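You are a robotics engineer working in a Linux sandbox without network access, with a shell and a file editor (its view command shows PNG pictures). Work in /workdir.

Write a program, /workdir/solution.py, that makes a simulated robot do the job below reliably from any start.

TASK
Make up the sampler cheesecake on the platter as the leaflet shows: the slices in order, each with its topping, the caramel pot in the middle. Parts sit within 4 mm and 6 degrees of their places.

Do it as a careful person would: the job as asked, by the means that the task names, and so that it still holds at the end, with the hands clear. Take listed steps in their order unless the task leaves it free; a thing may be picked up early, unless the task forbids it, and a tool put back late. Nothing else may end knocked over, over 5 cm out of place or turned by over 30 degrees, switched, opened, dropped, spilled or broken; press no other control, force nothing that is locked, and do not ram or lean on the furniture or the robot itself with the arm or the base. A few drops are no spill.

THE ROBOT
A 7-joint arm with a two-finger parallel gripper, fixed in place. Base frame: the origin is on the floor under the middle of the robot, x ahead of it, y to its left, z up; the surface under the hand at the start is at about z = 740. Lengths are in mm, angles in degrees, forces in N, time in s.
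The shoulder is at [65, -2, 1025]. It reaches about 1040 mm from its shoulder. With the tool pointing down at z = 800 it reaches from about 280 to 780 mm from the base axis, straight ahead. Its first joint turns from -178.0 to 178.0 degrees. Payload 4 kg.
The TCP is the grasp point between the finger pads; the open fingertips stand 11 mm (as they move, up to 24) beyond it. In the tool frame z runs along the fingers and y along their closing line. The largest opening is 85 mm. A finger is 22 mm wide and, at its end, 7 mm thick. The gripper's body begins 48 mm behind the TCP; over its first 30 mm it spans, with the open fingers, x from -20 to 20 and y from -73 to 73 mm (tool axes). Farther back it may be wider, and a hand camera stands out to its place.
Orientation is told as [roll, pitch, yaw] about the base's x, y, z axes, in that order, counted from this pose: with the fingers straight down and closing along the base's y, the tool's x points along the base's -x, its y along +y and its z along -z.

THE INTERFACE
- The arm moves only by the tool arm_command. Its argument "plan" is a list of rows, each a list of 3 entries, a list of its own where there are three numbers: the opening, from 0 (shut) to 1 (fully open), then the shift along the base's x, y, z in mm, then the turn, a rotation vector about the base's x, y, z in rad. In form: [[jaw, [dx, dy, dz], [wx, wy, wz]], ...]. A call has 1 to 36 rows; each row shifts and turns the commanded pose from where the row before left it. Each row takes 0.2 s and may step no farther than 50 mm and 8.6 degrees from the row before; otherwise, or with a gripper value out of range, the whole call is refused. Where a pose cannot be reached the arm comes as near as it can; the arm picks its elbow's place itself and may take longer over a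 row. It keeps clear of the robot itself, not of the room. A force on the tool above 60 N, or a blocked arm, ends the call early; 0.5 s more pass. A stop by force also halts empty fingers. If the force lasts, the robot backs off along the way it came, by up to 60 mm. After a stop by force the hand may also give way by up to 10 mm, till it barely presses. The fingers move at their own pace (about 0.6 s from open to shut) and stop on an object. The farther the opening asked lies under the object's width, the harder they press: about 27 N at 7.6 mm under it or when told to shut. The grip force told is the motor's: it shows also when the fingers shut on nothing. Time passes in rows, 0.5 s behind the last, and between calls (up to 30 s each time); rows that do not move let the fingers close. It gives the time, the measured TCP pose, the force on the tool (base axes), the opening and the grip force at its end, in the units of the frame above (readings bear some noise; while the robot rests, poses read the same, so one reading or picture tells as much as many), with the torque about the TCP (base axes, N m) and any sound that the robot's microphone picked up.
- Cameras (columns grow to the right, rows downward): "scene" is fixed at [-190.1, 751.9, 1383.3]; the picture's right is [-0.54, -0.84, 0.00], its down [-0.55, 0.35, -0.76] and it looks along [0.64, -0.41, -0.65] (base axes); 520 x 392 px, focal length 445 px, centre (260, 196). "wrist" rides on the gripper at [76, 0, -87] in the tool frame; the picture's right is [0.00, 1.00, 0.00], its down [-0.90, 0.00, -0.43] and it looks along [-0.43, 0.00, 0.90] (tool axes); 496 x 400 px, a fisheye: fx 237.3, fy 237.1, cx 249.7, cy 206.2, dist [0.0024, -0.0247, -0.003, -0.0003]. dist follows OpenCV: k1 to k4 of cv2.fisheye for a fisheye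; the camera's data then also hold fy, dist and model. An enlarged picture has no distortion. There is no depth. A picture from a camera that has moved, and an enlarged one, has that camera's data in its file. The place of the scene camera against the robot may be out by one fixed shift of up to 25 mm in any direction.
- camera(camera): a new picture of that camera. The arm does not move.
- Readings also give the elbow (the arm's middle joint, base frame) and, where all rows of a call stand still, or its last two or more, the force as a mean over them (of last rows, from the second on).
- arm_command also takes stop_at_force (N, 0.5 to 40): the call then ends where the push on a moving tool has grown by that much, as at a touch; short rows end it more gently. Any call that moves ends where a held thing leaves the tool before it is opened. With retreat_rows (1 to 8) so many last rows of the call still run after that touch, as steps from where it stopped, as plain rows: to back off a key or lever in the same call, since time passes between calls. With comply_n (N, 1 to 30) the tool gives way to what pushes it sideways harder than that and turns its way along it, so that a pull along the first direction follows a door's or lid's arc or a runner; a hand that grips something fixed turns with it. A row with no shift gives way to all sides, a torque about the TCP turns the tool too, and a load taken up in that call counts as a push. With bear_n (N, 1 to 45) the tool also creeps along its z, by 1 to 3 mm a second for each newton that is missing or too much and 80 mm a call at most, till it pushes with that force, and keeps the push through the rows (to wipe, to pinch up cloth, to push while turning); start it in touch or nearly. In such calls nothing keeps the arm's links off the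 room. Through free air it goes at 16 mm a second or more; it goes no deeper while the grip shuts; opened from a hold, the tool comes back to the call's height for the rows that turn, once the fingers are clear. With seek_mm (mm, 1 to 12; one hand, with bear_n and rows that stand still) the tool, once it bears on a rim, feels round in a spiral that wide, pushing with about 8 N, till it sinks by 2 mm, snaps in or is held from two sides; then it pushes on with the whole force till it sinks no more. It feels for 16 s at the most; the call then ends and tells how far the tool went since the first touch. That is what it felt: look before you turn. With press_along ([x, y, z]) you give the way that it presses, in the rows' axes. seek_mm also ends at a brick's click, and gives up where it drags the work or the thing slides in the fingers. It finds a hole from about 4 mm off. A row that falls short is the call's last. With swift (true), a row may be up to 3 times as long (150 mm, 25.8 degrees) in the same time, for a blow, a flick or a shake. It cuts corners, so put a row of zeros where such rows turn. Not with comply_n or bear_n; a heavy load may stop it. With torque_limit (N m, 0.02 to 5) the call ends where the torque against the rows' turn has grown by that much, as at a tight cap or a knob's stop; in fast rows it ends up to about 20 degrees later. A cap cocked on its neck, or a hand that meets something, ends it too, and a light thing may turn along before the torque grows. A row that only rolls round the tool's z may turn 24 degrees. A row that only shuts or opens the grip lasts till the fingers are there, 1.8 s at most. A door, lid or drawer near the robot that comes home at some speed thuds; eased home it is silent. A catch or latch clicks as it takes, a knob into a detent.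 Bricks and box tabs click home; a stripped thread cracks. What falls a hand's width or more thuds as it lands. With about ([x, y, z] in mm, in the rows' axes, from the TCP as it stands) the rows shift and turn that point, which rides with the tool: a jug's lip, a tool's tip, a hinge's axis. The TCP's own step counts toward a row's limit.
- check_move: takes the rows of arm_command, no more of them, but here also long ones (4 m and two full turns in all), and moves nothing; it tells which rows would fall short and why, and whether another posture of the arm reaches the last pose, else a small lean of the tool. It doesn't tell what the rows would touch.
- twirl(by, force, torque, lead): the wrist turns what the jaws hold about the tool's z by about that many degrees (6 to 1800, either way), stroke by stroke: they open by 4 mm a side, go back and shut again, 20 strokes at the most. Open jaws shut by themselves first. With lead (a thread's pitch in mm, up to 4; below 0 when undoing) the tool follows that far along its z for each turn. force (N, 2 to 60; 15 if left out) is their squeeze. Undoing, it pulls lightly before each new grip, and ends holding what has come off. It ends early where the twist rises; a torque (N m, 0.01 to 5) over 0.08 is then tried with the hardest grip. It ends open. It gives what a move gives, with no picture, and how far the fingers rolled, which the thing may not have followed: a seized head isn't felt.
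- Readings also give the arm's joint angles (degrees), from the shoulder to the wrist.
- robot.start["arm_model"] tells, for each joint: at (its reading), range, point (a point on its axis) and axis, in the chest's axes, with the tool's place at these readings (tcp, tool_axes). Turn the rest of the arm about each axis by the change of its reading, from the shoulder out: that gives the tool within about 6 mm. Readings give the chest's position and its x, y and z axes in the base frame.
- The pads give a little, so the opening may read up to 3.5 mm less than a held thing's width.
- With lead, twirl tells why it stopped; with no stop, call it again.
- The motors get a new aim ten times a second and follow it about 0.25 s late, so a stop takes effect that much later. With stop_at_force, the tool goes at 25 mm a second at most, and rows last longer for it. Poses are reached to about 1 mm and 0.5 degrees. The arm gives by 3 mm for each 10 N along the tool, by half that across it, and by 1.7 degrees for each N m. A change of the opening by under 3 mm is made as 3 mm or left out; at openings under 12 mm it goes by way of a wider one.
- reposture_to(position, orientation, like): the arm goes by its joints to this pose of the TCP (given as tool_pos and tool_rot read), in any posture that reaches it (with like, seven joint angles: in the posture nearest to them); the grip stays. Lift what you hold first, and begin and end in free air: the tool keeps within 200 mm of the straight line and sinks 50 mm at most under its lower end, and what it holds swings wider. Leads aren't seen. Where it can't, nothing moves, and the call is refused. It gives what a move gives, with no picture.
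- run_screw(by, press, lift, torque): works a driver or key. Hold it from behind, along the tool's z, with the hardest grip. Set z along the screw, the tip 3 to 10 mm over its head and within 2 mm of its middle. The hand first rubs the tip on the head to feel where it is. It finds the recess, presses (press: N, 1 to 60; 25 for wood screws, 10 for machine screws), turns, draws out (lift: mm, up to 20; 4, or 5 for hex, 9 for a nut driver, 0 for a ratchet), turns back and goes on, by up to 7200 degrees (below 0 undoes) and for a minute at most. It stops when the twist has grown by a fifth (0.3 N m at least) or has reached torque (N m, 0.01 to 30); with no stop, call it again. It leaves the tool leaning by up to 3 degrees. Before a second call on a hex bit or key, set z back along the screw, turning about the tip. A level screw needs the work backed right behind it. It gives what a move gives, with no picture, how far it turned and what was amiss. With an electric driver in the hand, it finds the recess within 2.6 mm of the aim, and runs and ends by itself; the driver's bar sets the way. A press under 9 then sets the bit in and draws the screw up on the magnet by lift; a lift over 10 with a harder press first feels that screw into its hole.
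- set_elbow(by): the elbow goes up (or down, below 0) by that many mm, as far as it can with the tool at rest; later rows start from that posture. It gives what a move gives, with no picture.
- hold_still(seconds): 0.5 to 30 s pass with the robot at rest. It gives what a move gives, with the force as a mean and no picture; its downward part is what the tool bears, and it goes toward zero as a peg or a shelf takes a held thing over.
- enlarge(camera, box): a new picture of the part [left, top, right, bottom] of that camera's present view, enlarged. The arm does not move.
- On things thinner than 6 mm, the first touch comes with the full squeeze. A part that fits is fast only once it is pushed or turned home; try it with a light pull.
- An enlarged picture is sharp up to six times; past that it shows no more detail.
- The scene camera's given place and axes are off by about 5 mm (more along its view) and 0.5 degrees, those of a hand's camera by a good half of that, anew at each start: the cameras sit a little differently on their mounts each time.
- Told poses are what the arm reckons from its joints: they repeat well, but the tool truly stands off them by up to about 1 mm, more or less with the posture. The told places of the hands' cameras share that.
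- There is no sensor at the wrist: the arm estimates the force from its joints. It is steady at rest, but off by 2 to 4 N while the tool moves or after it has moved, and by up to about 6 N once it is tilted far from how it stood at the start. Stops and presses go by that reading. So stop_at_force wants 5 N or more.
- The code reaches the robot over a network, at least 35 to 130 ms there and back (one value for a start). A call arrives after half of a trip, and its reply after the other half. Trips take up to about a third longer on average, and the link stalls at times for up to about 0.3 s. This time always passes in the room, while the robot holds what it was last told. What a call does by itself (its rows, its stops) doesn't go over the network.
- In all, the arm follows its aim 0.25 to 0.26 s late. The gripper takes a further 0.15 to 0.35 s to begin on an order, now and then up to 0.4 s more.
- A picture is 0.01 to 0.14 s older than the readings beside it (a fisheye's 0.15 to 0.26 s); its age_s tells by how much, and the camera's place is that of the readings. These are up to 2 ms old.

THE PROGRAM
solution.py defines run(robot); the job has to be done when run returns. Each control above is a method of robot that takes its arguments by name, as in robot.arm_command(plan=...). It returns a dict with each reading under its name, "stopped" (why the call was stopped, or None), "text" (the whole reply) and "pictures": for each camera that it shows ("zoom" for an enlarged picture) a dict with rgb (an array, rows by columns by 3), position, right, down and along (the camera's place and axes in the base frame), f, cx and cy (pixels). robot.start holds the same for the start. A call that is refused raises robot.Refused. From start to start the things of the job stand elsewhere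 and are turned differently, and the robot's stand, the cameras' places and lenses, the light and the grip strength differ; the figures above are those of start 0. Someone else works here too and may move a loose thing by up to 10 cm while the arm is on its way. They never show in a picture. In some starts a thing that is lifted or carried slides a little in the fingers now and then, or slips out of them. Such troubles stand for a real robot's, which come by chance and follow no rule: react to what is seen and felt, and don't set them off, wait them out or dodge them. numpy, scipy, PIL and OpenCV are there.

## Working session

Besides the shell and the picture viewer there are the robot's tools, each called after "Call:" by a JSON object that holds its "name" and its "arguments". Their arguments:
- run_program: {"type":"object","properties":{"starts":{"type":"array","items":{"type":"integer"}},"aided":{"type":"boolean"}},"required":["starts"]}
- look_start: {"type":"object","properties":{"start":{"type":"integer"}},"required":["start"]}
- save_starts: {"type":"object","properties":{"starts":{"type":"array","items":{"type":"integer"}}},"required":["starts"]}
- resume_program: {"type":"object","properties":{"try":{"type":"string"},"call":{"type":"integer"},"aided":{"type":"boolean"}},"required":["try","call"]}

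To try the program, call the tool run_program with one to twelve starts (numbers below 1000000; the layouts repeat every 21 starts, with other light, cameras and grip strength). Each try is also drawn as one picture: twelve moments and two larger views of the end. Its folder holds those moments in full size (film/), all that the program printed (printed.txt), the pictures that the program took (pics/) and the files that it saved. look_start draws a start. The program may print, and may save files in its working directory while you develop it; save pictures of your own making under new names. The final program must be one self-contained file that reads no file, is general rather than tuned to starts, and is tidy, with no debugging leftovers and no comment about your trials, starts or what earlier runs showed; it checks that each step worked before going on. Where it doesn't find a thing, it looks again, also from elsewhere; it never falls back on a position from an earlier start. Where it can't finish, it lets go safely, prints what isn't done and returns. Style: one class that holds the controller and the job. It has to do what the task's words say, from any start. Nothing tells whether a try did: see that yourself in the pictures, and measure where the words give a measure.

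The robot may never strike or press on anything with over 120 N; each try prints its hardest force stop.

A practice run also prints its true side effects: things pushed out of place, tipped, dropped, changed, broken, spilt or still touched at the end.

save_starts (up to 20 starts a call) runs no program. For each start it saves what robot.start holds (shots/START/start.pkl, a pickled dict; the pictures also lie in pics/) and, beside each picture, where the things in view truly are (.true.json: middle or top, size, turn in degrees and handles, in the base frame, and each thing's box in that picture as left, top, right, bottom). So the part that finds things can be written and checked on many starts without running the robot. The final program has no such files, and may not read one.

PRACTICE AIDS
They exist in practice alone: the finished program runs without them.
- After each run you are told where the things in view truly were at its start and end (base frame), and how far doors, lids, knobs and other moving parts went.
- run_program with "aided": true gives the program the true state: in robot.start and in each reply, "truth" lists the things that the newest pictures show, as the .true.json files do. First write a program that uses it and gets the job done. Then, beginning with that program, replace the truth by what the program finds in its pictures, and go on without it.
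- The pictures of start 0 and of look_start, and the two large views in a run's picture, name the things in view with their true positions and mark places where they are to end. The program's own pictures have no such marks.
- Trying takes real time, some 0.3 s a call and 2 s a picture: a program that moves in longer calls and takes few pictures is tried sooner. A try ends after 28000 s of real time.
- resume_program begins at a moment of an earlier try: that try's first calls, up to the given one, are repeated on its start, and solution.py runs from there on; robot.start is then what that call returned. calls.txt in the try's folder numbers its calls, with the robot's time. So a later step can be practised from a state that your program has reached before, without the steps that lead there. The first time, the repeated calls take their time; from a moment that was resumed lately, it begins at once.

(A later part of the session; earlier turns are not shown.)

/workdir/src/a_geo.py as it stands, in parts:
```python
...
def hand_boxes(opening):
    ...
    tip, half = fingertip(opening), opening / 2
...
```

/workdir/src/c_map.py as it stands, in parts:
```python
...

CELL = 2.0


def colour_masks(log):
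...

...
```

View /workdir/v/a.png

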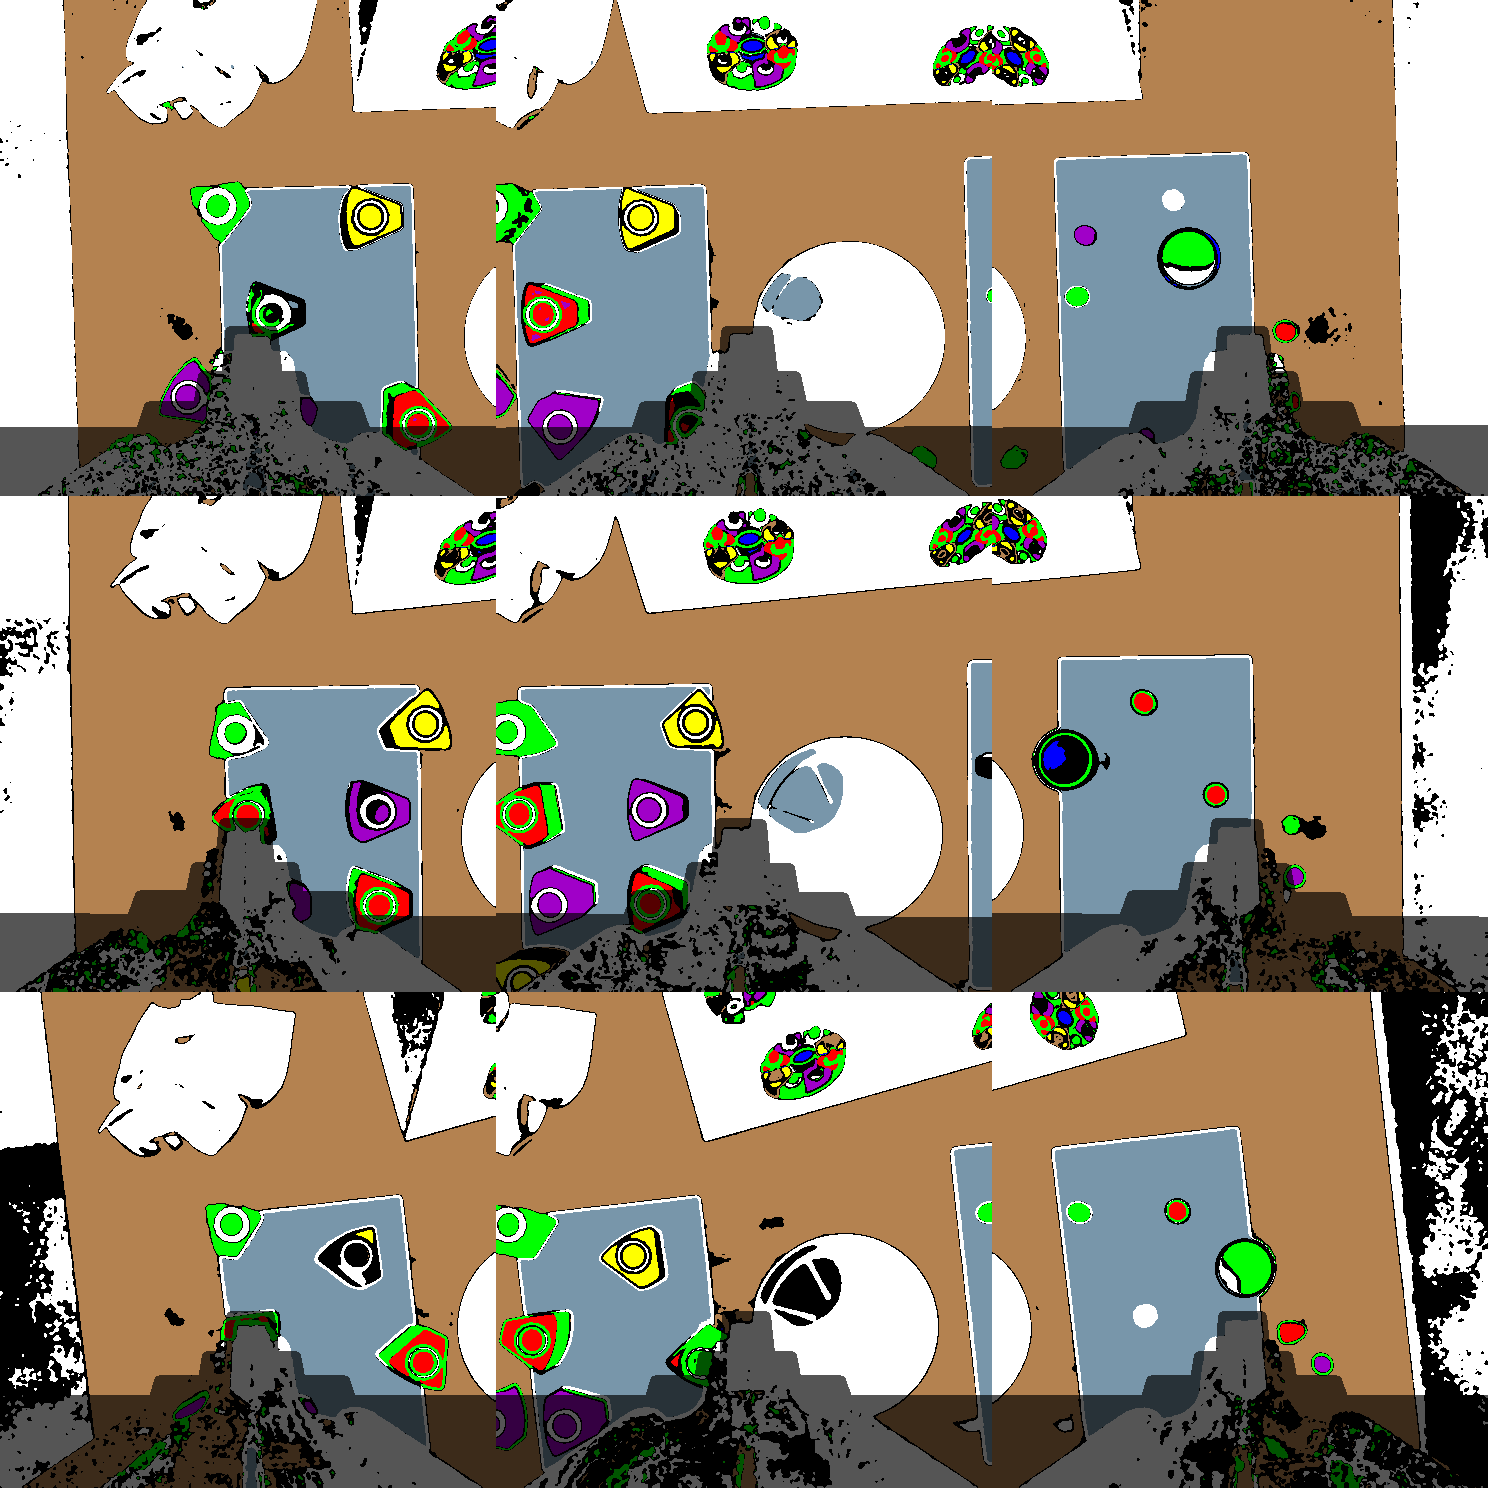

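```bash
cd /workdir && python3 - <<'E'
s=open('src/a_geo.py').read()
a=s.index('    finger = np.array([[[-11, half'); b=s.index('    other = np.sort')
s=s[:a]+'''    finger = np.array([[[-11, half, tip - 38], [11, half + 7, tip]],
                       [[-8, half, tip - 38], [8, half + 14, tip - 9]],
                       [[-14, half, tip - 60], [14, half + 22, tip - 36]],
                       [[-20, half - 3, -78], [20, max(half + 32, 64), tip - 54]]])
'''+s[b:]
s=s.replace('''    rest = [[[-20, -45, -78], [20, 45, -48]],
            [[-48, -48, -360], [48, 48, -78]],
            [[40, -48, -150], [100, 48, -78]]]''','''    rest = [[[-20, -45, -78], [20, 45, -48]],
            [[-48, -48, -360], [48, 48, -78]],
            [[40, -48, -150], [100, 48, -78]]]''')
open('src/a_geo.py','w').write(s)
s=open('src/c_map.py').read()
a=s.index('def vote(')
s=s[:a]+'''def vote(views, grid, name):
    """The share of the views that see this colour at each point of the grid. Glare lies straight under a camera."""
    seen, count = 1e-3, 0
    for view in views:
        weight = sample(view, grid, view.clear) * np.where(level_distance(grid, view.eye) < 70, 0.2, 1.0)
        seen, count = seen + weight, count + weight * sample(view, grid, view.colours[name])
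    return count / seen


def patches(mask, least_area):
    """The outlines of the large patches of a mask, the largest first."""
    mask = cv2.morphologyEx(mask.astype(np.uint8), cv2.MORPH_OPEN, disc(5))
    outlines = cv2.findContours(mask, cv2.RETR_EXTERNAL, cv2.CHAIN_APPROX_NONE)[0]
    return sorted((o for o in outlines if cv2.contourArea(o) * CELL ** 2 > least_area), key=cv2.contourArea)[::-1]


def filled(shape, outline):
    return cv2.fillPoly(np.zeros(shape, np.uint8), [np.round(outline).astype(np.int32)], 1) > 0


def map_table(views, platter):
    """The table as a grid: its heights, the room free of leaflet and cloth, their outlines, and the wall."""
    grid = level_grid(platter.pos, 700) + TABLE_Z * UP
    shape = grid.shape[:2]
    off_platter = level_distance(grid, platter.pos) > PLATTER_RADIUS + 8
    height = np.full(shape, TABLE_Z)
    for outline in patches((vote(views, grid + BOARD_HEIGHT * UP, "board") > 0.4) & off_platter, 20000):
        height[filled(shape, cv2.boxPoints(cv2.minAreaRect(outline)))] += BOARD_HEIGHT
    wood = vote(views, grid, "wood") > 0.3
    corners = cv2.boxPoints(cv2.minAreaRect(np.vstack(patches(wood | (height > TABLE_Z), 20000))))
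    top = filled(shape, corners) & (sum(sample(view, grid, view.clear) for view in views) > 0)
    corners = np.c_[corners * CELL, np.zeros(4)] + grid[0, 0]
    back = max(unit(corners - np.roll(corners, 1, 0)), key=lambda way: ((corners - SHOULDER) @ way).min())
    right = np.cross(back, UP)

    blocked, clutter = ~top, [np.zeros((0, 3))]
    for outline in patches((vote(views, grid, "white") > 0.5) & ~wood & top & off_platter, 8000):
        blocked |= filled(shape, outline)
        foot = grid[outline[::5, 0, 1], outline[::5, 0, 0]]
        clutter += [foot + z * (UP + LEAFLET_SLANT * back) for z in range(0, 300, 15)]
    rooms = ndimage.label(~blocked)[0]
    free = rooms == np.bincount(rooms[~blocked]).argmax()
    return SimpleNamespace(grid=grid, height=height, free=free, clutter=np.vstack(clutter),
                           right=right, wall=(corners @ right).max())


def cells(table, points):
    at = np.clip(np.round((points - table.grid[0, 0])[..., :2] / CELL).astype(int), 0, len(table.grid) - 1)
    return at[..., 1], at[..., 0]


def candidates(views, table, kinds, height, size, least):
    """Things of these kinds and flavours where the views see patches of their colours; the clearest first."""
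    found = []
    for kind, flavour in kinds:
        thing = make_thing(kind, flavour, np.zeros(3))
        score = disc_mean(vote(views, table.grid + height * UP, colour_name(thing)), size) * table.free
        for cell in peaks(score, least, 2.2 * size):
            found.append((score[cell], make_thing(kind, flavour, [*table.grid[cell][:2], table.height[cell]])))
    kept = []
    for _, thing in sorted(found, key=lambda pair: -pair[0]):
        if all(level_distance(thing.pos, other.pos) > 1.8 * size for other in kept):
            kept.append(thing)
    return kept


def turned(thing, rot):
    """The thing with another rotation, but the same middle."""
    other = posed(thing, thing.pos, rot)
    return posed(thing, thing.pos + middle(thing) - middle(other), rot)


def likeness(thing, views):
    """Agreement, if each view may be a little out of line with the others."""
    return np.mean([agreement(fit(thing, [view], (1.5, 1), (0, 1, 2)), [view]) for view in views])


def find_slice_pose(guess, views):
    """Fit a slice of which only the place is known: flat or tilted first, then lying on another face."""
    def best(guesses, reaches, free=range(6)):
        return max((fit(g, views, reaches, free) for g in guesses), key=lambda t: agreement(t, views))

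    spins = [turn(UP, a) for a in range(0, 360, 30)]
    flat = best([turned(guess, spin) for spin in spins], (10, 10, 8, 6, 4, 3, 2), (0, 1, 2, 5))
    leans = [np.eye(3)] + [turn(heading(a), 17) for a in range(0, 360, 60)]
    found = best([turned(flat, lean @ flat.rot) for lean in leans], (7, 6, 5, 4, 3, 2, 1.5))
    if agreement(found, views) < 0.5:
        faces = [swing(down, -UP) for down in (heading(112.5), heading(-112.5), heading(0), heading(180))]
        rests = [spin @ face for spin in spins for face in faces + [turn(heading(0), 180)]]
        found = best([found] + [turned(guess, rest) for rest in rests], (10, 8, 7, 6, 5, 4, 3, 2, 1.5))
    return found

'''
s=s.replace("CELL = 2.0\n","CELL = 2.0\nLEAFLET_SLANT = 0.3                     # the least that the leaflet's stand leans back for each mm of height\n")
open('src/c_map.py','w').write(s)
E
cat > t8.py <<'E'
from dev import *
M=pickle.load(open('mounts.pkl','rb')); ims=[]
for run in RUNS:
    L=load(run); v=oldview(L[0],M[run]); p=find_platter(v,v.eye); p=fit(p,[v],(6,4,3,2),(0,1))
    c=np.median(sample(v,(placed(p,circle(106,0,100)))[None])[0],0); white=c-np.array([.21,0,-.26])+.62
    t0=time.time()
    vs=[oldview(l,M[run],white) for l in L if l['tag']=='survey']
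    for v in vs: v.colours=colour_masks(cv2.GaussianBlur(v.log,(0,0),1))
    T=map_table(vs,p); t1=time.time()
    truth={(t['name'],round(t['centre'][0]/3),round(t['centre'][1]/3)):t for l in L[:9] for t in l['truth']}.values()
    def rep(th,s):
        t=min(truth,key=lambda t:np.linalg.norm(middle(th)-t['centre'])+1000*('board' in t['name'])); d=middle(th)-t['centre']
        ok=(th.flavour in t['name'] if th.kind in('slice','pot') else th.kind==t['name']) and np.linalg.norm(d)<(3 if th.kind in('slice','pot') else 5) and (th.kind!='slice' or (abs(wrap(bearing(th.rot[:,0])-t['yaw']))<3 and abs(tilt(th)-t['tilt'])<4))
        return '%.2f'%s if ok else f"\n  BAD {th.kind} {th.flavour} {t['name']} {d} tilt {tilt(th):.0f}/{t['tilt']} {s:.2f}\n"
    for v in vs: blank_out(v,placed(p,mesh('platter')),3)
    def seeing(th): return [v for v in vs if sample(v,placed(th,mesh(th.kind))[None],v.clear).mean()>.5]
    out=[];found=[]
    for c in candidates(vs,T,[('slice',f) for f in FLAVOURS]+[('pot','caramel')],35,24,.25):
        w=seeing(c); f=find_slice_pose(c,w) if c.kind=='slice' else fit(c,w,(12,10,8,6,4,3,2),(0,1,2)); out.append(rep(f,agreement(f,w))+f'/{len(w)}'); found.append(f)
    t2=time.time()
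    for f in found:
        for v in vs: blank_out(v,placed(f,mesh(f.kind)),3)
    out.append('|')
    for c in candidates(vs,T,[(k,f) for f,k in TOPPINGS.items()],16,8,.35):
        w=seeing(c); f=fit(c,w,(6,5,4,3,2),(0,1,2)); out.append(rep(f,agreement(f,w))+f'/{len(w)}'); found.append(f)
    print(run,len(found),'%.1f %.1f %.1f'%(t1-t0,t2-t1,time.time()-t2),bearing(T.right),T.wall-p.pos@T.right,*out)
    im=np.zeros(T.free.shape+(3,),'u1'); im[T.free]=(80,130,180); im[T.height>741]=(170,150,120); im[cells(T,T.clutter[T.clutter[:,2]<741])]=255
    for f in found+[p]: im[cells(T,placed(f,mesh(f.kind)))]=(0,0,255)
    ims.append(cv2.resize(im[::-1],(400,400),interpolation=cv2.INTER_AREA))
cv2.imwrite('v/a.png',mont(ims,4))
E
python3 t8.py
```

```text
010_start0 211 1.4 4.9 2.7 -45.147295169535724 484.2265866302882 
  BAD pot caramel caramel pot [ 2.21  0.18 -9.72] tilt 0/0 0.38
/4 0.67/3 
  BAD slice blackberry blackberry cheesecake slice [ 0.87  1.74 -7.48] tilt 5/0 0.79
/1 0.68/2 0.74/4 0.72/4 0.64/2 0.71/3 0.66/2 | 0.66/2 
  BAD meringue lemon blackberry cheesecake slice [-113.57   73.74   -5.91] tilt 0/0 0.24
/2 
  BAD meringue lemon blackberry cheesecake slice [-91.52  96.26  -6.36] tilt 0/0 0.26
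/2 
  BAD meringue lemon blackberry cheesecake slice [-71.32 116.2   -7.04] tilt 0/0 0.25
/2 
  BAD meringue lemon blackberry cheesecake slice [-49.2  139.17  -7.98] tilt 0/0 0.21
/2 
  BAD meringue lemon blackberry cheesecake slice [-38.68 150.29  -8.93] tilt 0/0 0.28
/2 
  BAD meringue lemon chocolate cheesecake slice [ 68.13  70.41 -14.99] tilt 0/0 0.51
/2 
  BAD meringue lemon chocolate cheesecake slice [ 89.92  82.8  -17.74] tilt 0/0 0.38
/2 
  BAD meringue lemon chocolate cheesecake slice [134.81  82.35 -13.08] tilt 0/0 0.19
/2 
  BAD meringue lemon chocolate cheesecake slice [111.87  86.18 -15.63] tilt 0/0 0.32
/2 
  BAD meringue lemon chocolate cheesecake slice [106.42 114.39 -14.19] tilt 0/0 0.40
/2 
  BAD meringue lemon blackberry cheesecake slice [-126.81   61.52   -6.76] tilt 0/0 0.26
/1 
  BAD meringue lemon meringue [  23.16 -172.09   -1.06] tilt 0/0 0.20
/1 
  BAD meringue lemon lemon cheesecake slice [-168.71   66.19  -17.05] tilt 0/0 0.20
/1 
  BAD meringue lemon lemon cheesecake slice [-158.91   82.65  -16.68] tilt 0/0 0.24
/1 
  BAD meringue lemon lemon cheesecake slice [-146.36   94.83  -17.  ] tilt 0/0 0.19
/1 
  BAD meringue lemon lemon cheesecake slice [-134.85  105.94  -17.26] tilt 0/0 0.20
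/1 
  BAD meringue lemon lemon cheesecake slice [-122.73  118.94  -16.84] tilt 0/0 0.22
/1 
  BAD meringue lemon blackberry cheesecake slice [-168.05   19.05   -6.88] tilt 0/0 0.22
/1 
  BAD meringue lemon blackberry cheesecake slice [-155.24   32.61   -6.6 ] tilt 0/0 0.26
/1 
  BAD meringue lemon blackberry cheesecake slice [-142.75   44.83   -6.29] tilt 0/0 0.23
/1 
  BAD meringue lemon chocolate cheesecake slice [ 52.55 122.66 -16.75] tilt 0/0 0.25
/1 
  BAD meringue lemon chocolate cheesecake slice [ 21.3  126.44 -18.92] tilt 0/0 0.29
/1 
  BAD meringue lemon chocolate cheesecake slice [103.87 145.51 -18.03] tilt 0/0 0.27
/1 
  BAD meringue lemon chocolate cheesecake slice [ 91.14 185.78 -14.29] tilt 0/0 0.23
/1 
  BAD meringue lemon strawberry [134.62 -46.36   0.77] tilt 0/0 0.16
/2 
  BAD meringue lemon strawberry [156.56 -24.93  -0.33] tilt 0/0 0.15
/2 
  BAD meringue lemon blackberry cheesecake slice [-24.21 163.57  -6.78] tilt 0/0 0.26
/2 
  BAD meringue lemon strawberry [180.8   -0.38   1.55] tilt 0/0 0.19
/2 
  BAD meringue lemon blackberry [ 87.76 122.87  -4.75] tilt 0/0 0.29
/3 
  BAD meringue lemon blackberry [ 61.2  145.87  -6.75] tilt 0/0 0.22
/3 
  BAD meringue lemon blackberry [ 45.28 166.37  -5.07] tilt 0/0 0.30
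/3 
  BAD meringue lemon lemon cheesecake slice [186.09 -11.97 -14.52] tilt 0/0 0.24
/2 
  BAD meringue lemon meringue [ 34.77 128.08  -6.44] tilt 0/0 0.20
/2 
  BAD meringue lemon meringue [ 23.07 140.75  -7.37] tilt 0/0 0.20
/2 
  BAD meringue lemon lemon cheesecake slice [209.72 -33.71 -15.34] tilt 0/0 0.18
/2 
  BAD meringue lemon chocolate cheesecake slice [-155.66   78.13  -11.82] tilt 0/0 0.26
/2 
  BAD meringue lemon chocolate cheesecake slice [-136.18   99.4   -15.78] tilt 0/0 0.27
/2 0.61/1 
  BAD meringue lemon strawberry [193.31  12.13   0.63] tilt 0/0 0.18
/1 
  BAD meringue lemon strawberry [207.03  26.06   0.88] tilt 0/0 0.17
/1 
  BAD meringue lemon strawberry [218.27  37.82   0.34] tilt 0/0 0.13
/1 
  BAD meringue lemon strawberry [240.7   61.3    0.62] tilt 0/0 0.13
/1 
  BAD meringue lemon meringue [239.92 -95.85  -9.05] tilt 0/0 0.20
/1 
  BAD meringue lemon meringue [251.55 -83.06  -9.47] tilt 0/0 0.17
/1 
  BAD meringue lemon meringue [272.99 -60.89  -9.84] tilt 0/0 0.14
/1 
  BAD meringue lemon meringue [296.6  -35.91  -9.8 ] tilt 0/0 0.17
/1 
  BAD meringue lemon chocolate cheesecake slice [-100.45  135.1   -17.59] tilt 0/0 0.27
/1 
  BAD meringue lemon chocolate cheesecake slice [ 55.04 166.53 -16.08] tilt 0/0 0.41
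/1 
  BAD meringue lemon chocolate cheesecake slice [-36.66 197.62 -17.78] tilt 0/0 0.21
/1 
  BAD meringue lemon chocolate cheesecake slice [-13.98 220.45 -17.46] tilt 0/0 0.27
/1 
  BAD meringue lemon chocolate cheesecake slice [ -0.29 233.01 -16.53] tilt 0/0 0.19
/1 
  BAD meringue lemon chocolate cheesecake slice [  9.16 245.04 -16.31] tilt 0/0 0.29
/1 
  BAD meringue lemon lemon cheesecake slice [122.81  52.49 -14.59] tilt 0/0 0.20
/2 
  BAD meringue lemon strawberry [168.49 -10.91  -1.13] tilt 0/0 0.11
/2 
  BAD meringue lemon lemon cheesecake slice [ 98.32  77.31 -14.84] tilt 0/0 0.30
/2 
  BAD meringue lemon chocolate cheesecake slice [-120.82  114.5   -17.48] tilt 0/0 0.25
/2 
  BAD meringue lemon lemon cheesecake slice [147.24  27.91 -15.57] tilt 0/0 0.33
/3 0.76/4 0.75/4 
  BAD meringue lemon lemon cheesecake slice [171.69   1.62 -14.71] tilt 0/0 0.29
/3 
  BAD meringue lemon lemon cheesecake slice [159.19  13.77 -16.06] tilt 0/0 0.29
/3 
  BAD meringue lemon meringue [ 53.04 110.55  -5.68] tilt 0/0 0.36
/2 
  BAD meringue lemon blackberry [ -6.14 213.43  -5.7 ] tilt 0/0 0.13
/2 
  BAD meringue lemon chocolate cheesecake slice [142.39  57.35 -17.09] tilt 0/0 0.28
/2 
  BAD meringue lemon chocolate cheesecake slice [ 84.38  63.94 -11.89] tilt 0/0 0.35
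/2 
  BAD meringue lemon meringue [  76.38 -128.51    0.46] tilt 0/0 0.15
/1 
  BAD meringue lemon strawberry [  45.6  -130.17    0.37] tilt 0/0 0.14
/1 
  BAD meringue lemon chocolate cheesecake slice [ 22.44 257.55 -15.76] tilt 0/0 0.30
/1 0.82/3 
  BAD meringue lemon blackberry [ 14.77 192.94  -4.34] tilt 0/0 0.16
/2 
  BAD meringue lemon strawberry [ 77.82 -99.93   0.9 ] tilt 0/0 0.13
/2 
  BAD meringue lemon meringue [-57.03 -94.76  -0.67] tilt 0/0 0.39
/1 0.56/2 
  BAD meringue lemon blackberry [ -74.05 -117.04   -6.57] tilt 0/0 0.28
/2 
  BAD meringue lemon strawberry [104.95 -74.49   0.74] tilt 0/0 0.15
/2 
  BAD meringue lemon blackberry [ 28.9  178.86  -5.5 ] tilt 0/0 0.13
/2 
  BAD meringue lemon meringue [-133.17  -17.64    0.37] tilt 0/0 0.31
/1 
  BAD meringue lemon strawberry [  58.18 -116.8     0.07] tilt 0/0 0.15
/1 
  BAD meringue lemon meringue [  36.09 -159.37   -1.82] tilt 0/0 0.17
/1 
  BAD meringue lemon meringue [   8.35 -159.29    0.82] tilt 0/0 0.22
/1 
  BAD meringue lemon meringue [  51.11 -152.16    0.24] tilt 0/0 0.16
/1 
  BAD meringue lemon meringue [ -15.26 -135.12    0.63] tilt 0/0 0.22
/1 
  BAD meringue lemon meringue [  86.94 -117.57    0.82] tilt 0/0 0.14
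/1 
  BAD meringue lemon meringue [ -42.3  -109.29    0.64] tilt 0/0 0.28
/1 
  BAD meringue lemon meringue [-78.05 -72.08  -0.05] tilt 0/0 0.20
/1 
  BAD meringue lemon meringue [-89.86 -60.6    0.82] tilt 0/0 0.24
/1 
  BAD meringue lemon meringue [-101.87  -48.8     0.77] tilt 0/0 0.23
/1 
  BAD meringue lemon meringue [285.64 -49.72  -9.21] tilt 0/0 0.25
/1 
  BAD meringue lemon chocolate cheesecake slice [-74.96 160.03 -16.07] tilt 0/0 0.25
/1 
  BAD meringue lemon blackberry [ 74.67 132.98  -7.52] tilt 0/0 0.23
/3 0.65/2 
  BAD meringue lemon strawberry [103.77 -70.85   1.46] tilt 0/0 0.16
/2 
  BAD meringue lemon strawberry [  76.23 -100.77   -0.16] tilt 0/0 0.17
/2 
  BAD meringue lemon meringue [-114.41  -35.29   -0.45] tilt 0/0 0.22
/1 
  BAD meringue lemon chocolate cheesecake slice [-56.87 179.67 -17.61] tilt 0/0 0.24
/1 
  BAD meringue lemon chocolate cheesecake slice [ 76.77 186.72 -18.48] tilt 0/0 0.35
/1 
  BAD meringue lemon chocolate cheesecake slice [ -7.67 -58.56 -15.52] tilt 0/17 0.20
/2 
  BAD meringue lemon chocolate cheesecake slice [157.21  56.19 -18.09] tilt 0/0 0.29
/2 
  BAD meringue lemon chocolate cheesecake slice [133.22  67.57 -19.36] tilt 0/0 0.24
/2 
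  BAD meringue lemon strawberry [115.7  -59.13   1.73] tilt 0/0 0.15
/2 
  BAD meringue lemon strawberry [115.5  -61.28  -0.1 ] tilt 0/0 0.13
/2 
  BAD meringue lemon chocolate cheesecake slice [107.38 129.17 -18.17] tilt 0/0 0.31
/1 
  BAD meringue lemon strawberry [ 92.87 -82.35   1.28] tilt 0/0 0.15
/2 
  BAD meringue lemon strawberry [ 92.31 -87.77  -0.32] tilt 0/0 0.15
/2 
  BAD meringue lemon chocolate cheesecake slice [ 11.29 -75.89 -13.42] tilt 0/17 0.21
/2 
  BAD meringue lemon chocolate cheesecake slice [-18.88 -47.13 -13.61] tilt 0/17 0.26
/2 
  BAD meringue lemon chocolate cheesecake slice [-30.44 -34.03 -12.27] tilt 0/17 0.21
/2 
  BAD meringue lemon meringue [  -4.17 -146.74    0.59] tilt 0/0 0.25
/1 
  BAD meringue lemon meringue [ 84.46 140.77  -8.49] tilt 0/0 0.23
/2 
  BAD meringue lemon chocolate cheesecake slice [-38.92 -21.38  -9.71] tilt 0/17 0.18
/2 
  BAD meringue lemon lemon cheesecake slice [136.97 119.91 -18.83] tilt 0/0 0.17
/2 
  BAD meringue lemon meringue [ -28.45 -121.7    -0.37] tilt 0/0 0.19
/1 
  BAD meringue lemon lemon cheesecake slice [116.79 111.08 -17.84] tilt 0/0 0.23
/2 
  BAD meringue lemon truffle [-105.7   -55.01    3.17] tilt 0/104 0.19
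/2 
  BAD meringue lemon truffle [-117.07  -43.92    3.86] tilt 0/104 0.24
/2 
  BAD meringue lemon truffle [-130.12  -30.59    4.39] tilt 0/104 0.24
/2 
  BAD meringue lemon truffle [-155.49   -3.08    5.67] tilt 0/104 0.19
/2 
  BAD meringue lemon chocolate cheesecake slice [  71.23 -136.09  -13.05] tilt 0/17 0.22
/2 
  BAD meringue lemon chocolate cheesecake slice [  59.35 -124.28  -13.94] tilt 0/17 0.20
/2 
  BAD meringue lemon chocolate cheesecake slice [  44.93 -109.56  -13.71] tilt 0/17 0.23
/2 
  BAD meringue lemon meringue [ 98.93 164.09  -9.27] tilt 0/0 0.15
/2 
  BAD meringue lemon truffle [-171.02   10.32    1.75] tilt 0/104 0.20
/2 
  BAD meringue lemon chocolate cheesecake slice [  83.01 -147.59  -12.33] tilt 0/17 0.23
/2 
  BAD meringue lemon lemon cheesecake slice [-89.91 -17.37 -17.2 ] tilt 0/0 0.35
/1 
  BAD meringue lemon lemon cheesecake slice [-101.76   -3.83  -17.53] tilt 0/0 0.15
/1 
  BAD meringue lemon lemon cheesecake slice [-124.66   18.57  -16.86] tilt 0/0 0.18
/1 
  BAD meringue lemon blackberry [ -83.02 -105.34   -6.18] tilt 0/0 0.29
/2 
  BAD meringue lemon meringue [ 60.77 113.88  -8.39] tilt 0/0 0.20
/2 
  BAD meringue lemon chocolate cheesecake slice [ 22.5  -86.1  -14.55] tilt 0/17 0.26
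/1 
  BAD meringue lemon truffle [ -49.71 -111.21    4.24] tilt 0/104 0.24
/2 
  BAD meringue lemon truffle [-71.93 -88.54   3.76] tilt 0/104 0.24
/2 
  BAD meringue lemon lemon cheesecake slice [153.53 133.06 -17.06] tilt 0/0 0.14
/2 
  BAD meringue lemon lemon cheesecake slice [-146.21   41.74  -18.09] tilt 0/0 0.14
/1 
  BAD meringue lemon chocolate cheesecake slice [ 60.    97.69 -19.36] tilt 0/0 0.34
/1 
  BAD meringue lemon lemon cheesecake slice [133.84  37.72 -13.6 ] tilt 0/0 0.22
/3 
  BAD meringue lemon truffle [-141.35  -16.64    6.38] tilt 0/104 0.17
/2 
  BAD meringue lemon lemon cheesecake slice [104.1   56.66 -19.79] tilt 0/0 0.21
/2 
  BAD meringue lemon blackberry cheesecake slice [-100.79   84.64   -5.84] tilt 0/0 0.19
/2 
  BAD meringue lemon truffle [-94.02 -67.11   2.93] tilt 0/104 0.24
/2 
  BAD meringue lemon blackberry cheesecake slice [-58.2  124.53  -5.25] tilt 0/0 0.16
/2 
  BAD meringue lemon truffle [ -18.28 -142.7     2.93] tilt 0/104 0.24
/2 
  BAD meringue lemon meringue [ 75.08 123.65  -4.59] tilt 0/0 0.25
/2 
  BAD meringue lemon lemon cheesecake slice [131.64 130.53 -12.28] tilt 0/0 0.26
/2 
  BAD meringue lemon blackberry [-101.19  -90.35   -7.07] tilt 0/0 0.28
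/2 
  BAD meringue lemon lemon cheesecake slice [ 95.84  95.51 -18.49] tilt 0/0 0.25
/2 
  BAD meringue lemon chocolate cheesecake slice [113.39  60.92 -16.13] tilt 0/0 0.30
/2 
  BAD meringue lemon truffle [ -40.74 -118.98    3.77] tilt 0/104 0.26
/2 
  BAD meringue lemon lemon cheesecake slice [145.72 155.75 -21.99] tilt 0/0 0.27
/2 
  BAD meringue lemon chocolate cheesecake slice [172.57  54.19 -15.65] tilt 0/0 0.21
/2 
  BAD meringue lemon blackberry cheesecake slice [-13.82 171.25  -5.78] tilt 0/0 0.21
/2 
  BAD meringue lemon blackberry [-111.76  -79.11   -7.33] tilt 0/0 0.25
/2 
  BAD meringue lemon lemon cheesecake slice [113.02 120.57 -11.31] tilt 0/0 0.28
/2 
  BAD meringue lemon lemon cheesecake slice [168.79 137.35 -19.19] tilt 0/0 0.20
/2 
  BAD meringue lemon chocolate cheesecake slice [-51.41  -7.66 -14.29] tilt 0/17 0.19
/1 
  BAD meringue lemon chocolate cheesecake slice [-63.43   5.01 -14.39] tilt 0/17 0.13
/1 
  BAD meringue lemon lemon cheesecake slice [-34.41 -72.34 -16.79] tilt 0/0 0.20
/1 
  BAD meringue lemon lemon cheesecake slice [-54.44 -52.35 -16.86] tilt 0/0 0.23
/1 
  BAD meringue lemon lemon cheesecake slice [-66.39 -40.11 -16.69] tilt 0/0 0.22
/1 
  BAD meringue lemon lemon cheesecake slice [-136.36   30.63  -17.07] tilt 0/0 0.17
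/1 
  BAD meringue lemon chocolate cheesecake slice [189.45  60.12 -14.23] tilt 0/0 0.18
/2 
  BAD meringue lemon lemon cheesecake slice [126.64 181.84 -17.  ] tilt 0/0 0.27
/2 
  BAD meringue lemon lemon cheesecake slice [190.44 -29.93 -20.99] tilt 0/0 0.22
/2 
  BAD meringue lemon strawberry [138.51 -29.45  -2.61] tilt 0/0 0.28
/2 
  BAD meringue lemon chocolate cheesecake slice [-107.31  125.63  -17.46] tilt 0/0 0.24
/2 
  BAD meringue lemon chocolate cheesecake slice [-20.16 206.07 -17.28] tilt 0/0 0.22
/1 
  BAD meringue lemon blackberry [-23.61 216.26 -10.81] tilt 0/0 0.26
/2 
  BAD meringue lemon chocolate cheesecake slice [ 63.26  80.63 -16.92] tilt 0/0 0.37
/1 
  BAD meringue lemon lemon cheesecake slice [ 83.87  80.64 -17.11] tilt 0/0 0.15
/2 
  BAD meringue lemon strawberry [223.1   53.4   -0.75] tilt 0/0 0.18
/1 
  BAD meringue lemon chocolate cheesecake slice [ 28.91 114.66 -17.71] tilt 0/0 0.25
/1 
  BAD meringue lemon meringue [  58.74 -133.79   -0.49] tilt 0/0 0.29
/1 
  BAD meringue lemon meringue [256.36 -66.93 -10.73] tilt 0/0 0.30
/1 
  BAD meringue lemon chocolate cheesecake slice [ 33.21 268.57 -17.  ] tilt 0/0 0.32
/1 
  BAD meringue lemon chocolate cheesecake slice [ 41.19 102.67 -16.58] tilt 0/0 0.27
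/1 
  BAD meringue lemon chocolate cheesecake slice [-82.47 145.13 -16.61] tilt 0/0 0.23
/1 
  BAD meringue lemon meringue [108.36 156.62  -3.86] tilt 0/0 0.19
/2 
  BAD meringue lemon lemon cheesecake slice [104.99 111.8  -20.05] tilt 0/0 0.30
/2 
  BAD meringue lemon chocolate cheesecake slice [ 10.63 134.66 -18.55] tilt 0/0 0.24
/1 
  BAD meringue lemon chocolate cheesecake slice [-61.2  167.41 -16.09] tilt 0/0 0.18
/1 
  BAD meringue lemon chocolate cheesecake slice [ 37.9  166.73 -18.24] tilt 0/0 0.29
/1 
  BAD meringue lemon meringue [ 94.31 136.78  -1.53] tilt 0/0 0.23
/2 
  BAD meringue lemon chocolate cheesecake slice [ 10.95 155.64 -15.85] tilt 0/0 0.31
/1 
  BAD meringue lemon blackberry cheesecake slice [-73.04  94.84 -11.9 ] tilt 0/0 0.13
< truncated lines 359-709 >
...n lemon cheesecake slice [-77.56 121.2  -14.72] tilt 0/16 0.27
/1 
  BAD meringue lemon chocolate cheesecake slice [ 252.68 -179.11  -11.81] tilt 0/0 0.45
/2 
  BAD meringue lemon chocolate cheesecake slice [266.06 -94.77 -20.1 ] tilt 0/0 0.19
/2 
  BAD meringue lemon strawberry [-109.38 -129.73   -2.18] tilt 0/0 0.24
/1 
  BAD meringue lemon blackberry cheesecake slice [155.04  53.65  -9.93] tilt 0/0 0.23
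/1 
  BAD meringue lemon meringue [ 9.92 12.86 -3.78] tilt 0/0 0.20
/2 
  BAD meringue lemon blackberry cheesecake slice [ 88.4  -19.07  -4.23] tilt 0/0 0.21
/2
010_start7 182 1.4 5.3 2.8 -45.351509569511705 492.6055760424441 
  BAD pot caramel truffle [101.29  -7.44  -6.19] tilt 0/0 0.44
/2 0.68/4 0.70/3 
  BAD slice lemon lemon cheesecake slice [ 0.87  1.33 -3.22] tilt 1/0 0.62
/2 
  BAD slice chocolate strawberry cheesecake slice [ 0.77 -8.45  0.61] tilt 28/26 0.56
/2 0.71/4 0.69/2 0.65/2 0.58/2 | 0.59/4 0.74/3 
  BAD meringue lemon strawberry [ 40.21 115.69  -6.38] tilt 0/0 0.20
/3 
  BAD meringue lemon strawberry [ 25.42 129.72  -6.42] tilt 0/0 0.33
/3 
  BAD meringue lemon strawberry [ 11.99 138.73  -7.34] tilt 0/0 0.26
/3 
  BAD meringue lemon strawberry [ -6.26 152.23  -6.36] tilt 0/0 0.23
/3 
  BAD meringue lemon strawberry cheesecake slice [175.47  21.74 -15.6 ] tilt 0/0 0.26
/3 
  BAD meringue lemon strawberry cheesecake slice [160.43  34.41 -15.51] tilt 0/0 0.29
/3 
  BAD meringue lemon strawberry cheesecake slice [143.03  49.42 -14.55] tilt 0/0 0.32
/3 
  BAD meringue lemon strawberry cheesecake slice [189.97  11.75 -16.28] tilt 0/0 0.28
/3 
  BAD meringue lemon strawberry [ 54.69 103.9   -6.64] tilt 0/0 0.22
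/2 
  BAD meringue lemon strawberry cheesecake slice [123.79  68.32 -16.1 ] tilt 0/0 0.28
/2 
  BAD meringue lemon strawberry [-14.06 164.93  -7.34] tilt 0/0 0.35
/2 0.62/2 
  BAD meringue lemon strawberry [77.91 83.44 -6.63] tilt 0/0 0.38
/2 
  BAD meringue lemon strawberry [-32.02 179.82  -6.81] tilt 0/0 0.21
/2 
  BAD meringue lemon strawberry [-45.28 192.15  -7.47] tilt 0/0 0.22
/2 
  BAD meringue lemon strawberry [-57.63 203.88  -7.96] tilt 0/0 0.21
/2 
  BAD meringue lemon strawberry [-72.08 215.55  -8.26] tilt 0/0 0.19
/2 
  BAD meringue lemon strawberry cheesecake slice [215.56 -11.93 -14.77] tilt 0/0 0.22
/2 
  BAD meringue lemon chocolate cheesecake slice [114.76   0.52 -12.73] tilt 0/17 0.21
/2 
  BAD meringue lemon lemon cheesecake slice [-151.     32.13   -7.88] tilt 0/0 0.23
/2 
  BAD meringue lemon lemon cheesecake slice [-138.65   43.63   -7.81] tilt 0/0 0.20
/2 
  BAD meringue lemon lemon cheesecake slice [-123.19   58.32   -6.16] tilt 0/0 0.18
/2 
  BAD meringue lemon chocolate cheesecake slice [ 87.28  97.2  -16.67] tilt 0/17 0.26
/2 
  BAD meringue lemon strawberry cheesecake slice [109.67  65.24 -11.59] tilt 0/26 0.21
/2 
  BAD meringue lemon strawberry cheesecake slice [ 43.91  51.61 -11.99] tilt 0/26 0.44
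/2 
  BAD meringue lemon strawberry [ 127.59 -189.03   -9.04] tilt 0/0 0.16
/1 
  BAD meringue lemon lemon cheesecake slice [-166.01   15.68   -7.19] tilt 0/0 0.24
/1 
  BAD meringue lemon meringue [  51.5  -150.09   -0.  ] tilt 0/0 0.19
/1 
  BAD meringue lemon lemon cheesecake slice [-220.35   93.72  -16.49] tilt 0/0 0.15
/1 
  BAD meringue lemon lemon cheesecake slice [-208.89  107.14  -16.96] tilt 0/0 0.18
/1 
  BAD meringue lemon lemon cheesecake slice [-196.97  119.45  -16.93] tilt 0/0 0.19
/1 
  BAD meringue lemon lemon cheesecake slice [-183.55  131.78  -17.34] tilt 0/0 0.20
/1 
  BAD meringue lemon lemon cheesecake slice [-173.28  142.23  -16.99] tilt 0/0 0.19
/1 
  BAD meringue lemon lemon cheesecake slice [-204.16  -22.33   -6.85] tilt 0/0 0.21
/1 
  BAD meringue lemon lemon cheesecake slice [-192.3   -10.58   -6.95] tilt 0/0 0.19
/1 
  BAD meringue lemon lemon cheesecake slice [-177.85    4.15   -6.64] tilt 0/0 0.22
/1 
  BAD meringue lemon strawberry cheesecake slice [ 29.   101.59 -12.51] tilt 0/26 0.24
/1 
  BAD meringue lemon strawberry cheesecake slice [ 10.88 111.93 -12.73] tilt 0/26 0.31
/1 
  BAD meringue lemon strawberry cheesecake slice [ 64.76 167.35  -9.95] tilt 0/26 0.21
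/1 0.62/2 
  BAD meringue lemon strawberry cheesecake slice [ 67.19  65.01 -18.18] tilt 0/26 0.34
/2 
  BAD meringue lemon chocolate cheesecake slice [127.15 -11.26 -13.53] tilt 0/17 0.18
/2 
  BAD meringue lemon chocolate cheesecake slice [ 97.79  15.24 -13.14] tilt 0/17 0.29
/2 
  BAD meringue lemon lemon cheesecake slice [-36.97 142.38  -4.08] tilt 0/0 0.23
/2 
  BAD meringue lemon lemon cheesecake slice [-28.06 153.58  -7.92] tilt 0/0 0.22
/2 
  BAD meringue lemon lemon cheesecake slice [-14.73 165.34  -6.43] tilt 0/0 0.20
/2 
  BAD meringue lemon strawberry [ 138.91 -176.67   -9.75] tilt 0/0 0.13
/1 
  BAD meringue lemon strawberry [ 151.45 -165.66   -9.26] tilt 0/0 0.17
/1 
  BAD meringue lemon strawberry [ 162.5  -152.01   -9.95] tilt 0/0 0.12
/1 
  BAD meringue lemon strawberry [ 174.94 -139.66  -10.02] tilt 0/0 0.12
/1 
  BAD meringue lemon strawberry [ 192.65 -122.58   -9.83] tilt 0/0 0.13
/1 
  BAD meringue lemon strawberry [ 206.04 -109.99   -9.02] tilt 0/0 0.14
/1 
  BAD meringue lemon strawberry [230.72 -84.37  -9.82] tilt 0/0 0.11
/1 
  BAD meringue lemon lemon cheesecake slice [-159.21  155.81  -16.6 ] tilt 0/0 0.16
/1 0.78/3 
  BAD meringue lemon meringue [140.68 -68.83   1.73] tilt 0/0 0.18
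/2 
  BAD meringue lemon meringue [152.42 -56.95   0.28] tilt 0/0 0.15
/2 
  BAD meringue lemon meringue [164.2 -44.8   1.6] tilt 0/0 0.14
/2 
  BAD meringue lemon lemon cheesecake slice [-108.51   72.69   -5.63] tilt 0/0 0.18
/2 
  BAD meringue lemon lemon cheesecake slice [-93.79  86.    -3.78] tilt 0/0 0.22
/2 
  BAD meringue lemon lemon cheesecake slice [-83.43  97.71  -6.32] tilt 0/0 0.19
/2 
  BAD meringue lemon chocolate cheesecake slice [ 59.61  96.28 -13.59] tilt 0/17 0.28
/2 
  BAD meringue lemon strawberry cheesecake slice [63.89 44.41 -9.99] tilt 0/26 0.30
/2 
  BAD meringue lemon strawberry cheesecake slice [ 92.33  70.97 -13.09] tilt 0/26 0.31
/2 
  BAD meringue lemon meringue [176.86 -33.1    0.8 ] tilt 0/0 0.17
/2 
  BAD meringue lemon blackberry [191.69 -62.03  -7.36] tilt 0/0 0.14
/2 
  BAD meringue lemon truffle [ 190.45 -103.64   -7.35] tilt 0/0 0.15
/2 
  BAD meringue lemon lemon cheesecake slice [-69.15 110.75  -4.33] tilt 0/0 0.22
/2 
  BAD meringue lemon strawberry [215.22 -96.05 -11.04] tilt 0/0 0.08
/1 
  BAD meringue lemon strawberry [242.98 -70.94  -9.53] tilt 0/0 0.17
/1 
  BAD meringue lemon strawberry cheesecake slice [-42.49 201.05 -12.15] tilt 0/26 0.22
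/1 
  BAD meringue lemon strawberry cheesecake slice [-30.68 212.91 -12.2 ] tilt 0/26 0.21
/1 
  BAD meringue lemon meringue [186.29 -18.28  -0.18] tilt 0/0 0.09
/2 
  BAD meringue lemon blackberry [203.09 -49.37  -5.92] tilt 0/0 0.15
/2 
  BAD meringue lemon lemon cheesecake slice [-55.95 122.93  -2.68] tilt 0/0 0.19
/2 
  BAD meringue lemon truffle [202.57 -86.73  -8.32] tilt 0/0 0.10
/2 
  BAD meringue lemon truffle [218.25 -75.96  -7.41] tilt 0/0 0.13
/2 
  BAD meringue lemon strawberry [254.03 -58.45 -10.05] tilt 0/0 0.13
/1 
  BAD meringue lemon strawberry cheesecake slice [ 28.17 145.72 -12.48] tilt 0/26 0.26
/1 
  BAD blackberry blackberry truffle [ 48.82 -55.52 -12.3 ] tilt 0/0 0.71
/2 
  BAD meringue lemon strawberry cheesecake slice [-127.86  116.17  -12.62] tilt 0/26 0.24
/2 
  BAD meringue lemon meringue [ 99.82 -96.74   0.93] tilt 0/0 0.19
/2 
  BAD meringue lemon strawberry cheesecake slice [ 79.34  89.21 -14.45] tilt 0/26 0.41
/1 
  BAD meringue lemon meringue [  62.55 -133.11   -2.41] tilt 0/0 0.25
/1 
  BAD meringue lemon meringue [  77.06 -123.18   -1.49] tilt 0/0 0.11
/1 
  BAD meringue lemon meringue [  88.47 -110.21   -2.13] tilt 0/0 0.25
/1 
  BAD meringue lemon strawberry cheesecake slice [-114.4   128.89  -12.02] tilt 0/26 0.21
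/1 
  BAD meringue lemon strawberry cheesecake slice [-99.11 144.97 -12.01] tilt 0/26 0.19
/1 
  BAD meringue lemon strawberry cheesecake slice [-71.05 172.73 -11.56] tilt 0/26 0.27
/1 
  BAD meringue lemon strawberry cheesecake slice [-59.63 183.55 -11.84] tilt 0/26 0.22
/1 
  BAD meringue lemon strawberry cheesecake slice [ -1.15 239.24 -12.02] tilt 0/26 0.18
/1 
  BAD meringue lemon meringue [116.73 -83.79  -0.75] tilt 0/0 0.15
/2 
  BAD meringue lemon chocolate cheesecake slice [127.02  68.57 -12.25] tilt 0/17 0.16
/2 
  BAD meringue lemon strawberry cheesecake slice [ -3.36  99.06 -13.67] tilt 0/26 0.29
/1 
  BAD meringue lemon strawberry cheesecake slice [197.8   -6.24 -18.88] tilt 0/0 0.13
/2 
  BAD meringue lemon chocolate cheesecake slice [116.35  50.57 -10.17] tilt 0/17 0.28
/2 
  BAD meringue lemon strawberry cheesecake slice [ 34.33  77.46 -14.94] tilt 0/26 0.32
/1 
  BAD meringue lemon strawberry cheesecake slice [-86.57 157.16 -12.13] tilt 0/26 0.32
/1 
  BAD meringue lemon strawberry cheesecake slice [-16.51 225.3  -11.99] tilt 0/26 0.20
/1 
  BAD meringue lemon strawberry cheesecake slice [  9.07 250.53 -12.95] tilt 0/26 0.20
/1 
  BAD meringue lemon strawberry cheesecake slice [107.22  51.37 -17.42] tilt 0/26 0.29
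/2 
  BAD meringue lemon strawberry cheesecake slice [ 49.26 168.05 -15.17] tilt 0/26 0.43
/1 
  BAD meringue lemon chocolate cheesecake slice [143.8   84.13 -18.3 ] tilt 0/17 0.14
/2 
  BAD meringue lemon strawberry cheesecake slice [ 81.21  48.19 -11.44] tilt 0/26 0.37
/2 0.73/3 
  BAD meringue lemon chocolate cheesecake slice [104.92  37.32 -20.35] tilt 0/17 0.18
/2 
  BAD meringue lemon meringue [-31.01 -68.73  -0.28] tilt 0/0 0.31
/1 
  BAD meringue lemon meringue [-149.18   50.4     3.62] tilt 0/0 0.28
/2 
  BAD meringue lemon truffle [ -32.07 -111.76    2.5 ] tilt 0/103 0.26
/2 
  BAD meringue lemon meringue [-17.4  -82.62  -0.08] tilt 0/0 0.17
/1 
  BAD meringue lemon truffle [  -3.82 -142.04    5.87] tilt 0/103 0.28
/2 
  BAD meringue lemon chocolate cheesecake slice [  52.81 -143.93  -16.91] tilt 0/0 0.19
/2 
  BAD meringue lemon chocolate cheesecake slice [  36.72 -129.23  -19.02] tilt 0/0 0.25
/2 
  BAD meringue lemon truffle [ -43.69 -102.57    3.75] tilt 0/103 0.29
/3 
  BAD meringue lemon truffle [ -16.81 -127.28    3.69] tilt 0/103 0.23
/2 
  BAD meringue lemon truffle [-133.11  -10.57    7.41] tilt 0/103 0.28
/2 
  BAD meringue lemon chocolate cheesecake slice [  12.4  -103.43  -16.9 ] tilt 0/0 0.20
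/2 
  BAD meringue lemon chocolate cheesecake slice [ -9.31 -81.28 -16.33] tilt 0/0 0.20
/2 
  BAD meringue lemon chocolate cheesecake slice [  26.48 -117.41  -18.37] tilt 0/0 0.22
/2 
  BAD meringue lemon meringue [  37.29 -138.14   -0.6 ] tilt 0/0 0.20
/1 
  BAD meringue lemon truffle [-146.8     0.19    1.36] tilt 0/103 0.22
/2 
  BAD meringue lemon chocolate cheesecake slice [-95.     3.57 -16.4 ] tilt 0/0 0.23
/2 
  BAD meringue lemon chocolate cheesecake slice [ 98.83  91.04 -13.4 ] tilt 0/17 0.18
/2 
  BAD meringue lemon lemon cheesecake slice [-77.46 -58.7  -16.99] tilt 0/0 0.17
/1 
  BAD meringue lemon meringue [-96.85  -2.54   2.78] tilt 0/0 0.26
/2 
  BAD meringue lemon lemon cheesecake slice [-63.32 -74.07 -14.47] tilt 0/0 0.20
/2 
  BAD meringue lemon meringue [-78.14 -21.7    1.42] tilt 0/0 0.23
/2 
  BAD meringue lemon meringue [ -2.31 -96.49  -0.27] tilt 0/0 0.17
/1 
  BAD meringue lemon lemon cheesecake slice [-97.65 -38.82 -16.84] tilt 0/0 0.21
/1 
  BAD meringue lemon lemon cheesecake slice [-110.94  -25.13  -17.47] tilt 0/0 0.21
/1 
  BAD meringue lemon lemon cheesecake slice [-122.54  -14.01  -17.48] tilt 0/0 0.25
/1 
  BAD meringue lemon lemon cheesecake slice [-135.8     0.12  -16.52] tilt 0/0 0.22
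/1 
  BAD meringue lemon strawberry cheesecake slice [ 17.27  82.53 -14.37] tilt 0/26 0.40
/1 
  BAD meringue lemon meringue [-65.69 -32.92   1.56] tilt 0/0 0.15
/2 0.41/2 
  BAD meringue lemon chocolate cheesecake slice [-76.61 -13.41 -14.6 ] tilt 0/0 0.25
/2 
  BAD meringue lemon truffle [-103.62  -41.77    2.26] tilt 0/103 0.24
/3 
  BAD meringue lemon meringue [-109.61   10.17    1.93] tilt 0/0 0.31
/2 
  BAD meringue lemon truffle [-118.71  -26.      5.78] tilt 0/103 0.32
/2 
  BAD meringue lemon strawberry cheesecake slice [ 40.59  54.86 -12.38] tilt 0/26 0.38
/1 
  BAD meringue lemon meringue [  26.09 -126.2    -0.16] tilt 0/0 0.26
/1 
  BAD meringue lemon lemon cheesecake slice [-188.65   53.4   -17.36] tilt 0/0 0.12
/1 
  BAD meringue lemon meringue [-44.15 -52.15  -1.52] tilt 0/0 0.21
/1 
  BAD meringue lemon truffle [-93.88 -51.24   6.2 ] tilt 0/103 0.23
/2 
  BAD meringue lemon chocolate cheesecake slice [-52.02 -34.55 -17.34] tilt 0/0 0.13
/2 
  BAD meringue lemon strawberry [ 85.24  85.06 -13.6 ] tilt 0/0 0.35
/2 
  BAD meringue lemon lemon cheesecake slice [-202.08   66.8   -18.07] tilt 0/0 0.19
/1 
  BAD meringue lemon truffle [-58.21 -87.67   0.64] tilt 0/103 0.30
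/3 
  BAD meringue lemon truffle [-78.91 -67.27   0.67] tilt 0/103 0.24
/2 
  BAD meringue lemon chocolate cheesecake slice [122.7   98.47 -12.79] tilt 0/17 0.22
/2 
  BAD meringue lemon chocolate cheesecake slice [-40.38 -50.2  -16.38] tilt 0/0 0.23
/2 
  BAD meringue lemon meringue [-123.22   24.59    7.27] tilt 0/0 0.33
/2 
  BAD meringue lemon meringue [  13.27 -112.95   -0.41] tilt 0/0 0.22
/1 
  BAD meringue lemon chocolate cheesecake slice [-21.5  -68.63 -17.82] tilt 0/0 0.23
/2 
  BAD meringue lemon chocolate cheesecake slice [ 71.56  78.71 -15.87] tilt 0/17 0.18
/2 
  BAD meringue lemon chocolate cheesecake slice [ 93.81  22.77 -16.31] tilt 0/17 0.25
/2 
  BAD meringue lemon strawberry cheesecake slice [ 26.44 156.63 -15.92] tilt 0/26 0.45
/1 
  BAD meringue lemon strawberry [ 57.41  84.04 -11.6 ] tilt 0/0 0.27
/2 
  BAD meringue lemon strawberry cheesecake slice [ -7.46 111.84 -13.17] tilt 0/26 0.33
/1 
  BAD meringue lemon strawberry cheesecake slice [-12.32 131.24 -12.51] tilt 0/26 0.26
/1 
  BAD meringue lemon strawberry cheesecake slice [  5.61 151.58 -13.84] tilt 0/26 0.28
/1 
  BAD meringue lemon lemon cheesecake slice [-156.98   27.83  -17.5 ] tilt 0/0 0.13
/1 
  BAD meringue lemon meringue [-134.83   37.01   -0.54] tilt 0/0 0.27
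/2 
  BAD meringue lemon chocolate cheesecake slice [ 39.93  91.17 -17.35] tilt 0/17 0.19
/2 
  BAD meringue lemon strawberry cheesecake slice [122.81  45.98 -22.94] tilt 0/0 0.24
/3 
  BAD meringue lemon chocolate cheesecake slice [  5.67 -91.49 -18.98] tilt 0/0 0.15
/2 
  BAD meringue lemon lemon cheesecake slice [-171.74   41.06  -16.8 ] tilt 0/0 0.12
/1 
  BAD meringue lemon strawberry [268.07 -48.1   -8.19] tilt 0/0 0.14
/1 
  BAD meringue lemon chocolate cheesecake slice [137.81  99.84 -16.33] tilt 0/17 0.27
/2 
  BAD meringue lemon strawberry cheesecake slice [-11.96 142.41 -16.98] tilt 0/26 0.29
/1 
  BAD meringue lemon meringue [-49.17 -36.81  -0.1 ] tilt 0/0 0.13
/1Traceback (most recent call last):
  File "/workdir/t8.py", line 25, in <module>
    w=seeing(c); f=fit(c,w,(6,5,4,3,2),(0,1,2)); out.append(rep(f,agreement(f,w))+f'/{len(w)}'); found.append(f)
                   ~~~^^^^^^^^^^^^^^^^^^^^^^^^^
  File "/workdir/src/b_vis.py", line 142, in fit
    rows, offsets = zip(*(edge_equations(view, thing, reach) for view in views))
    ^^^^^^^^^^^^^
ValueError: not enough values to unpack (expected 2, got 0)
```

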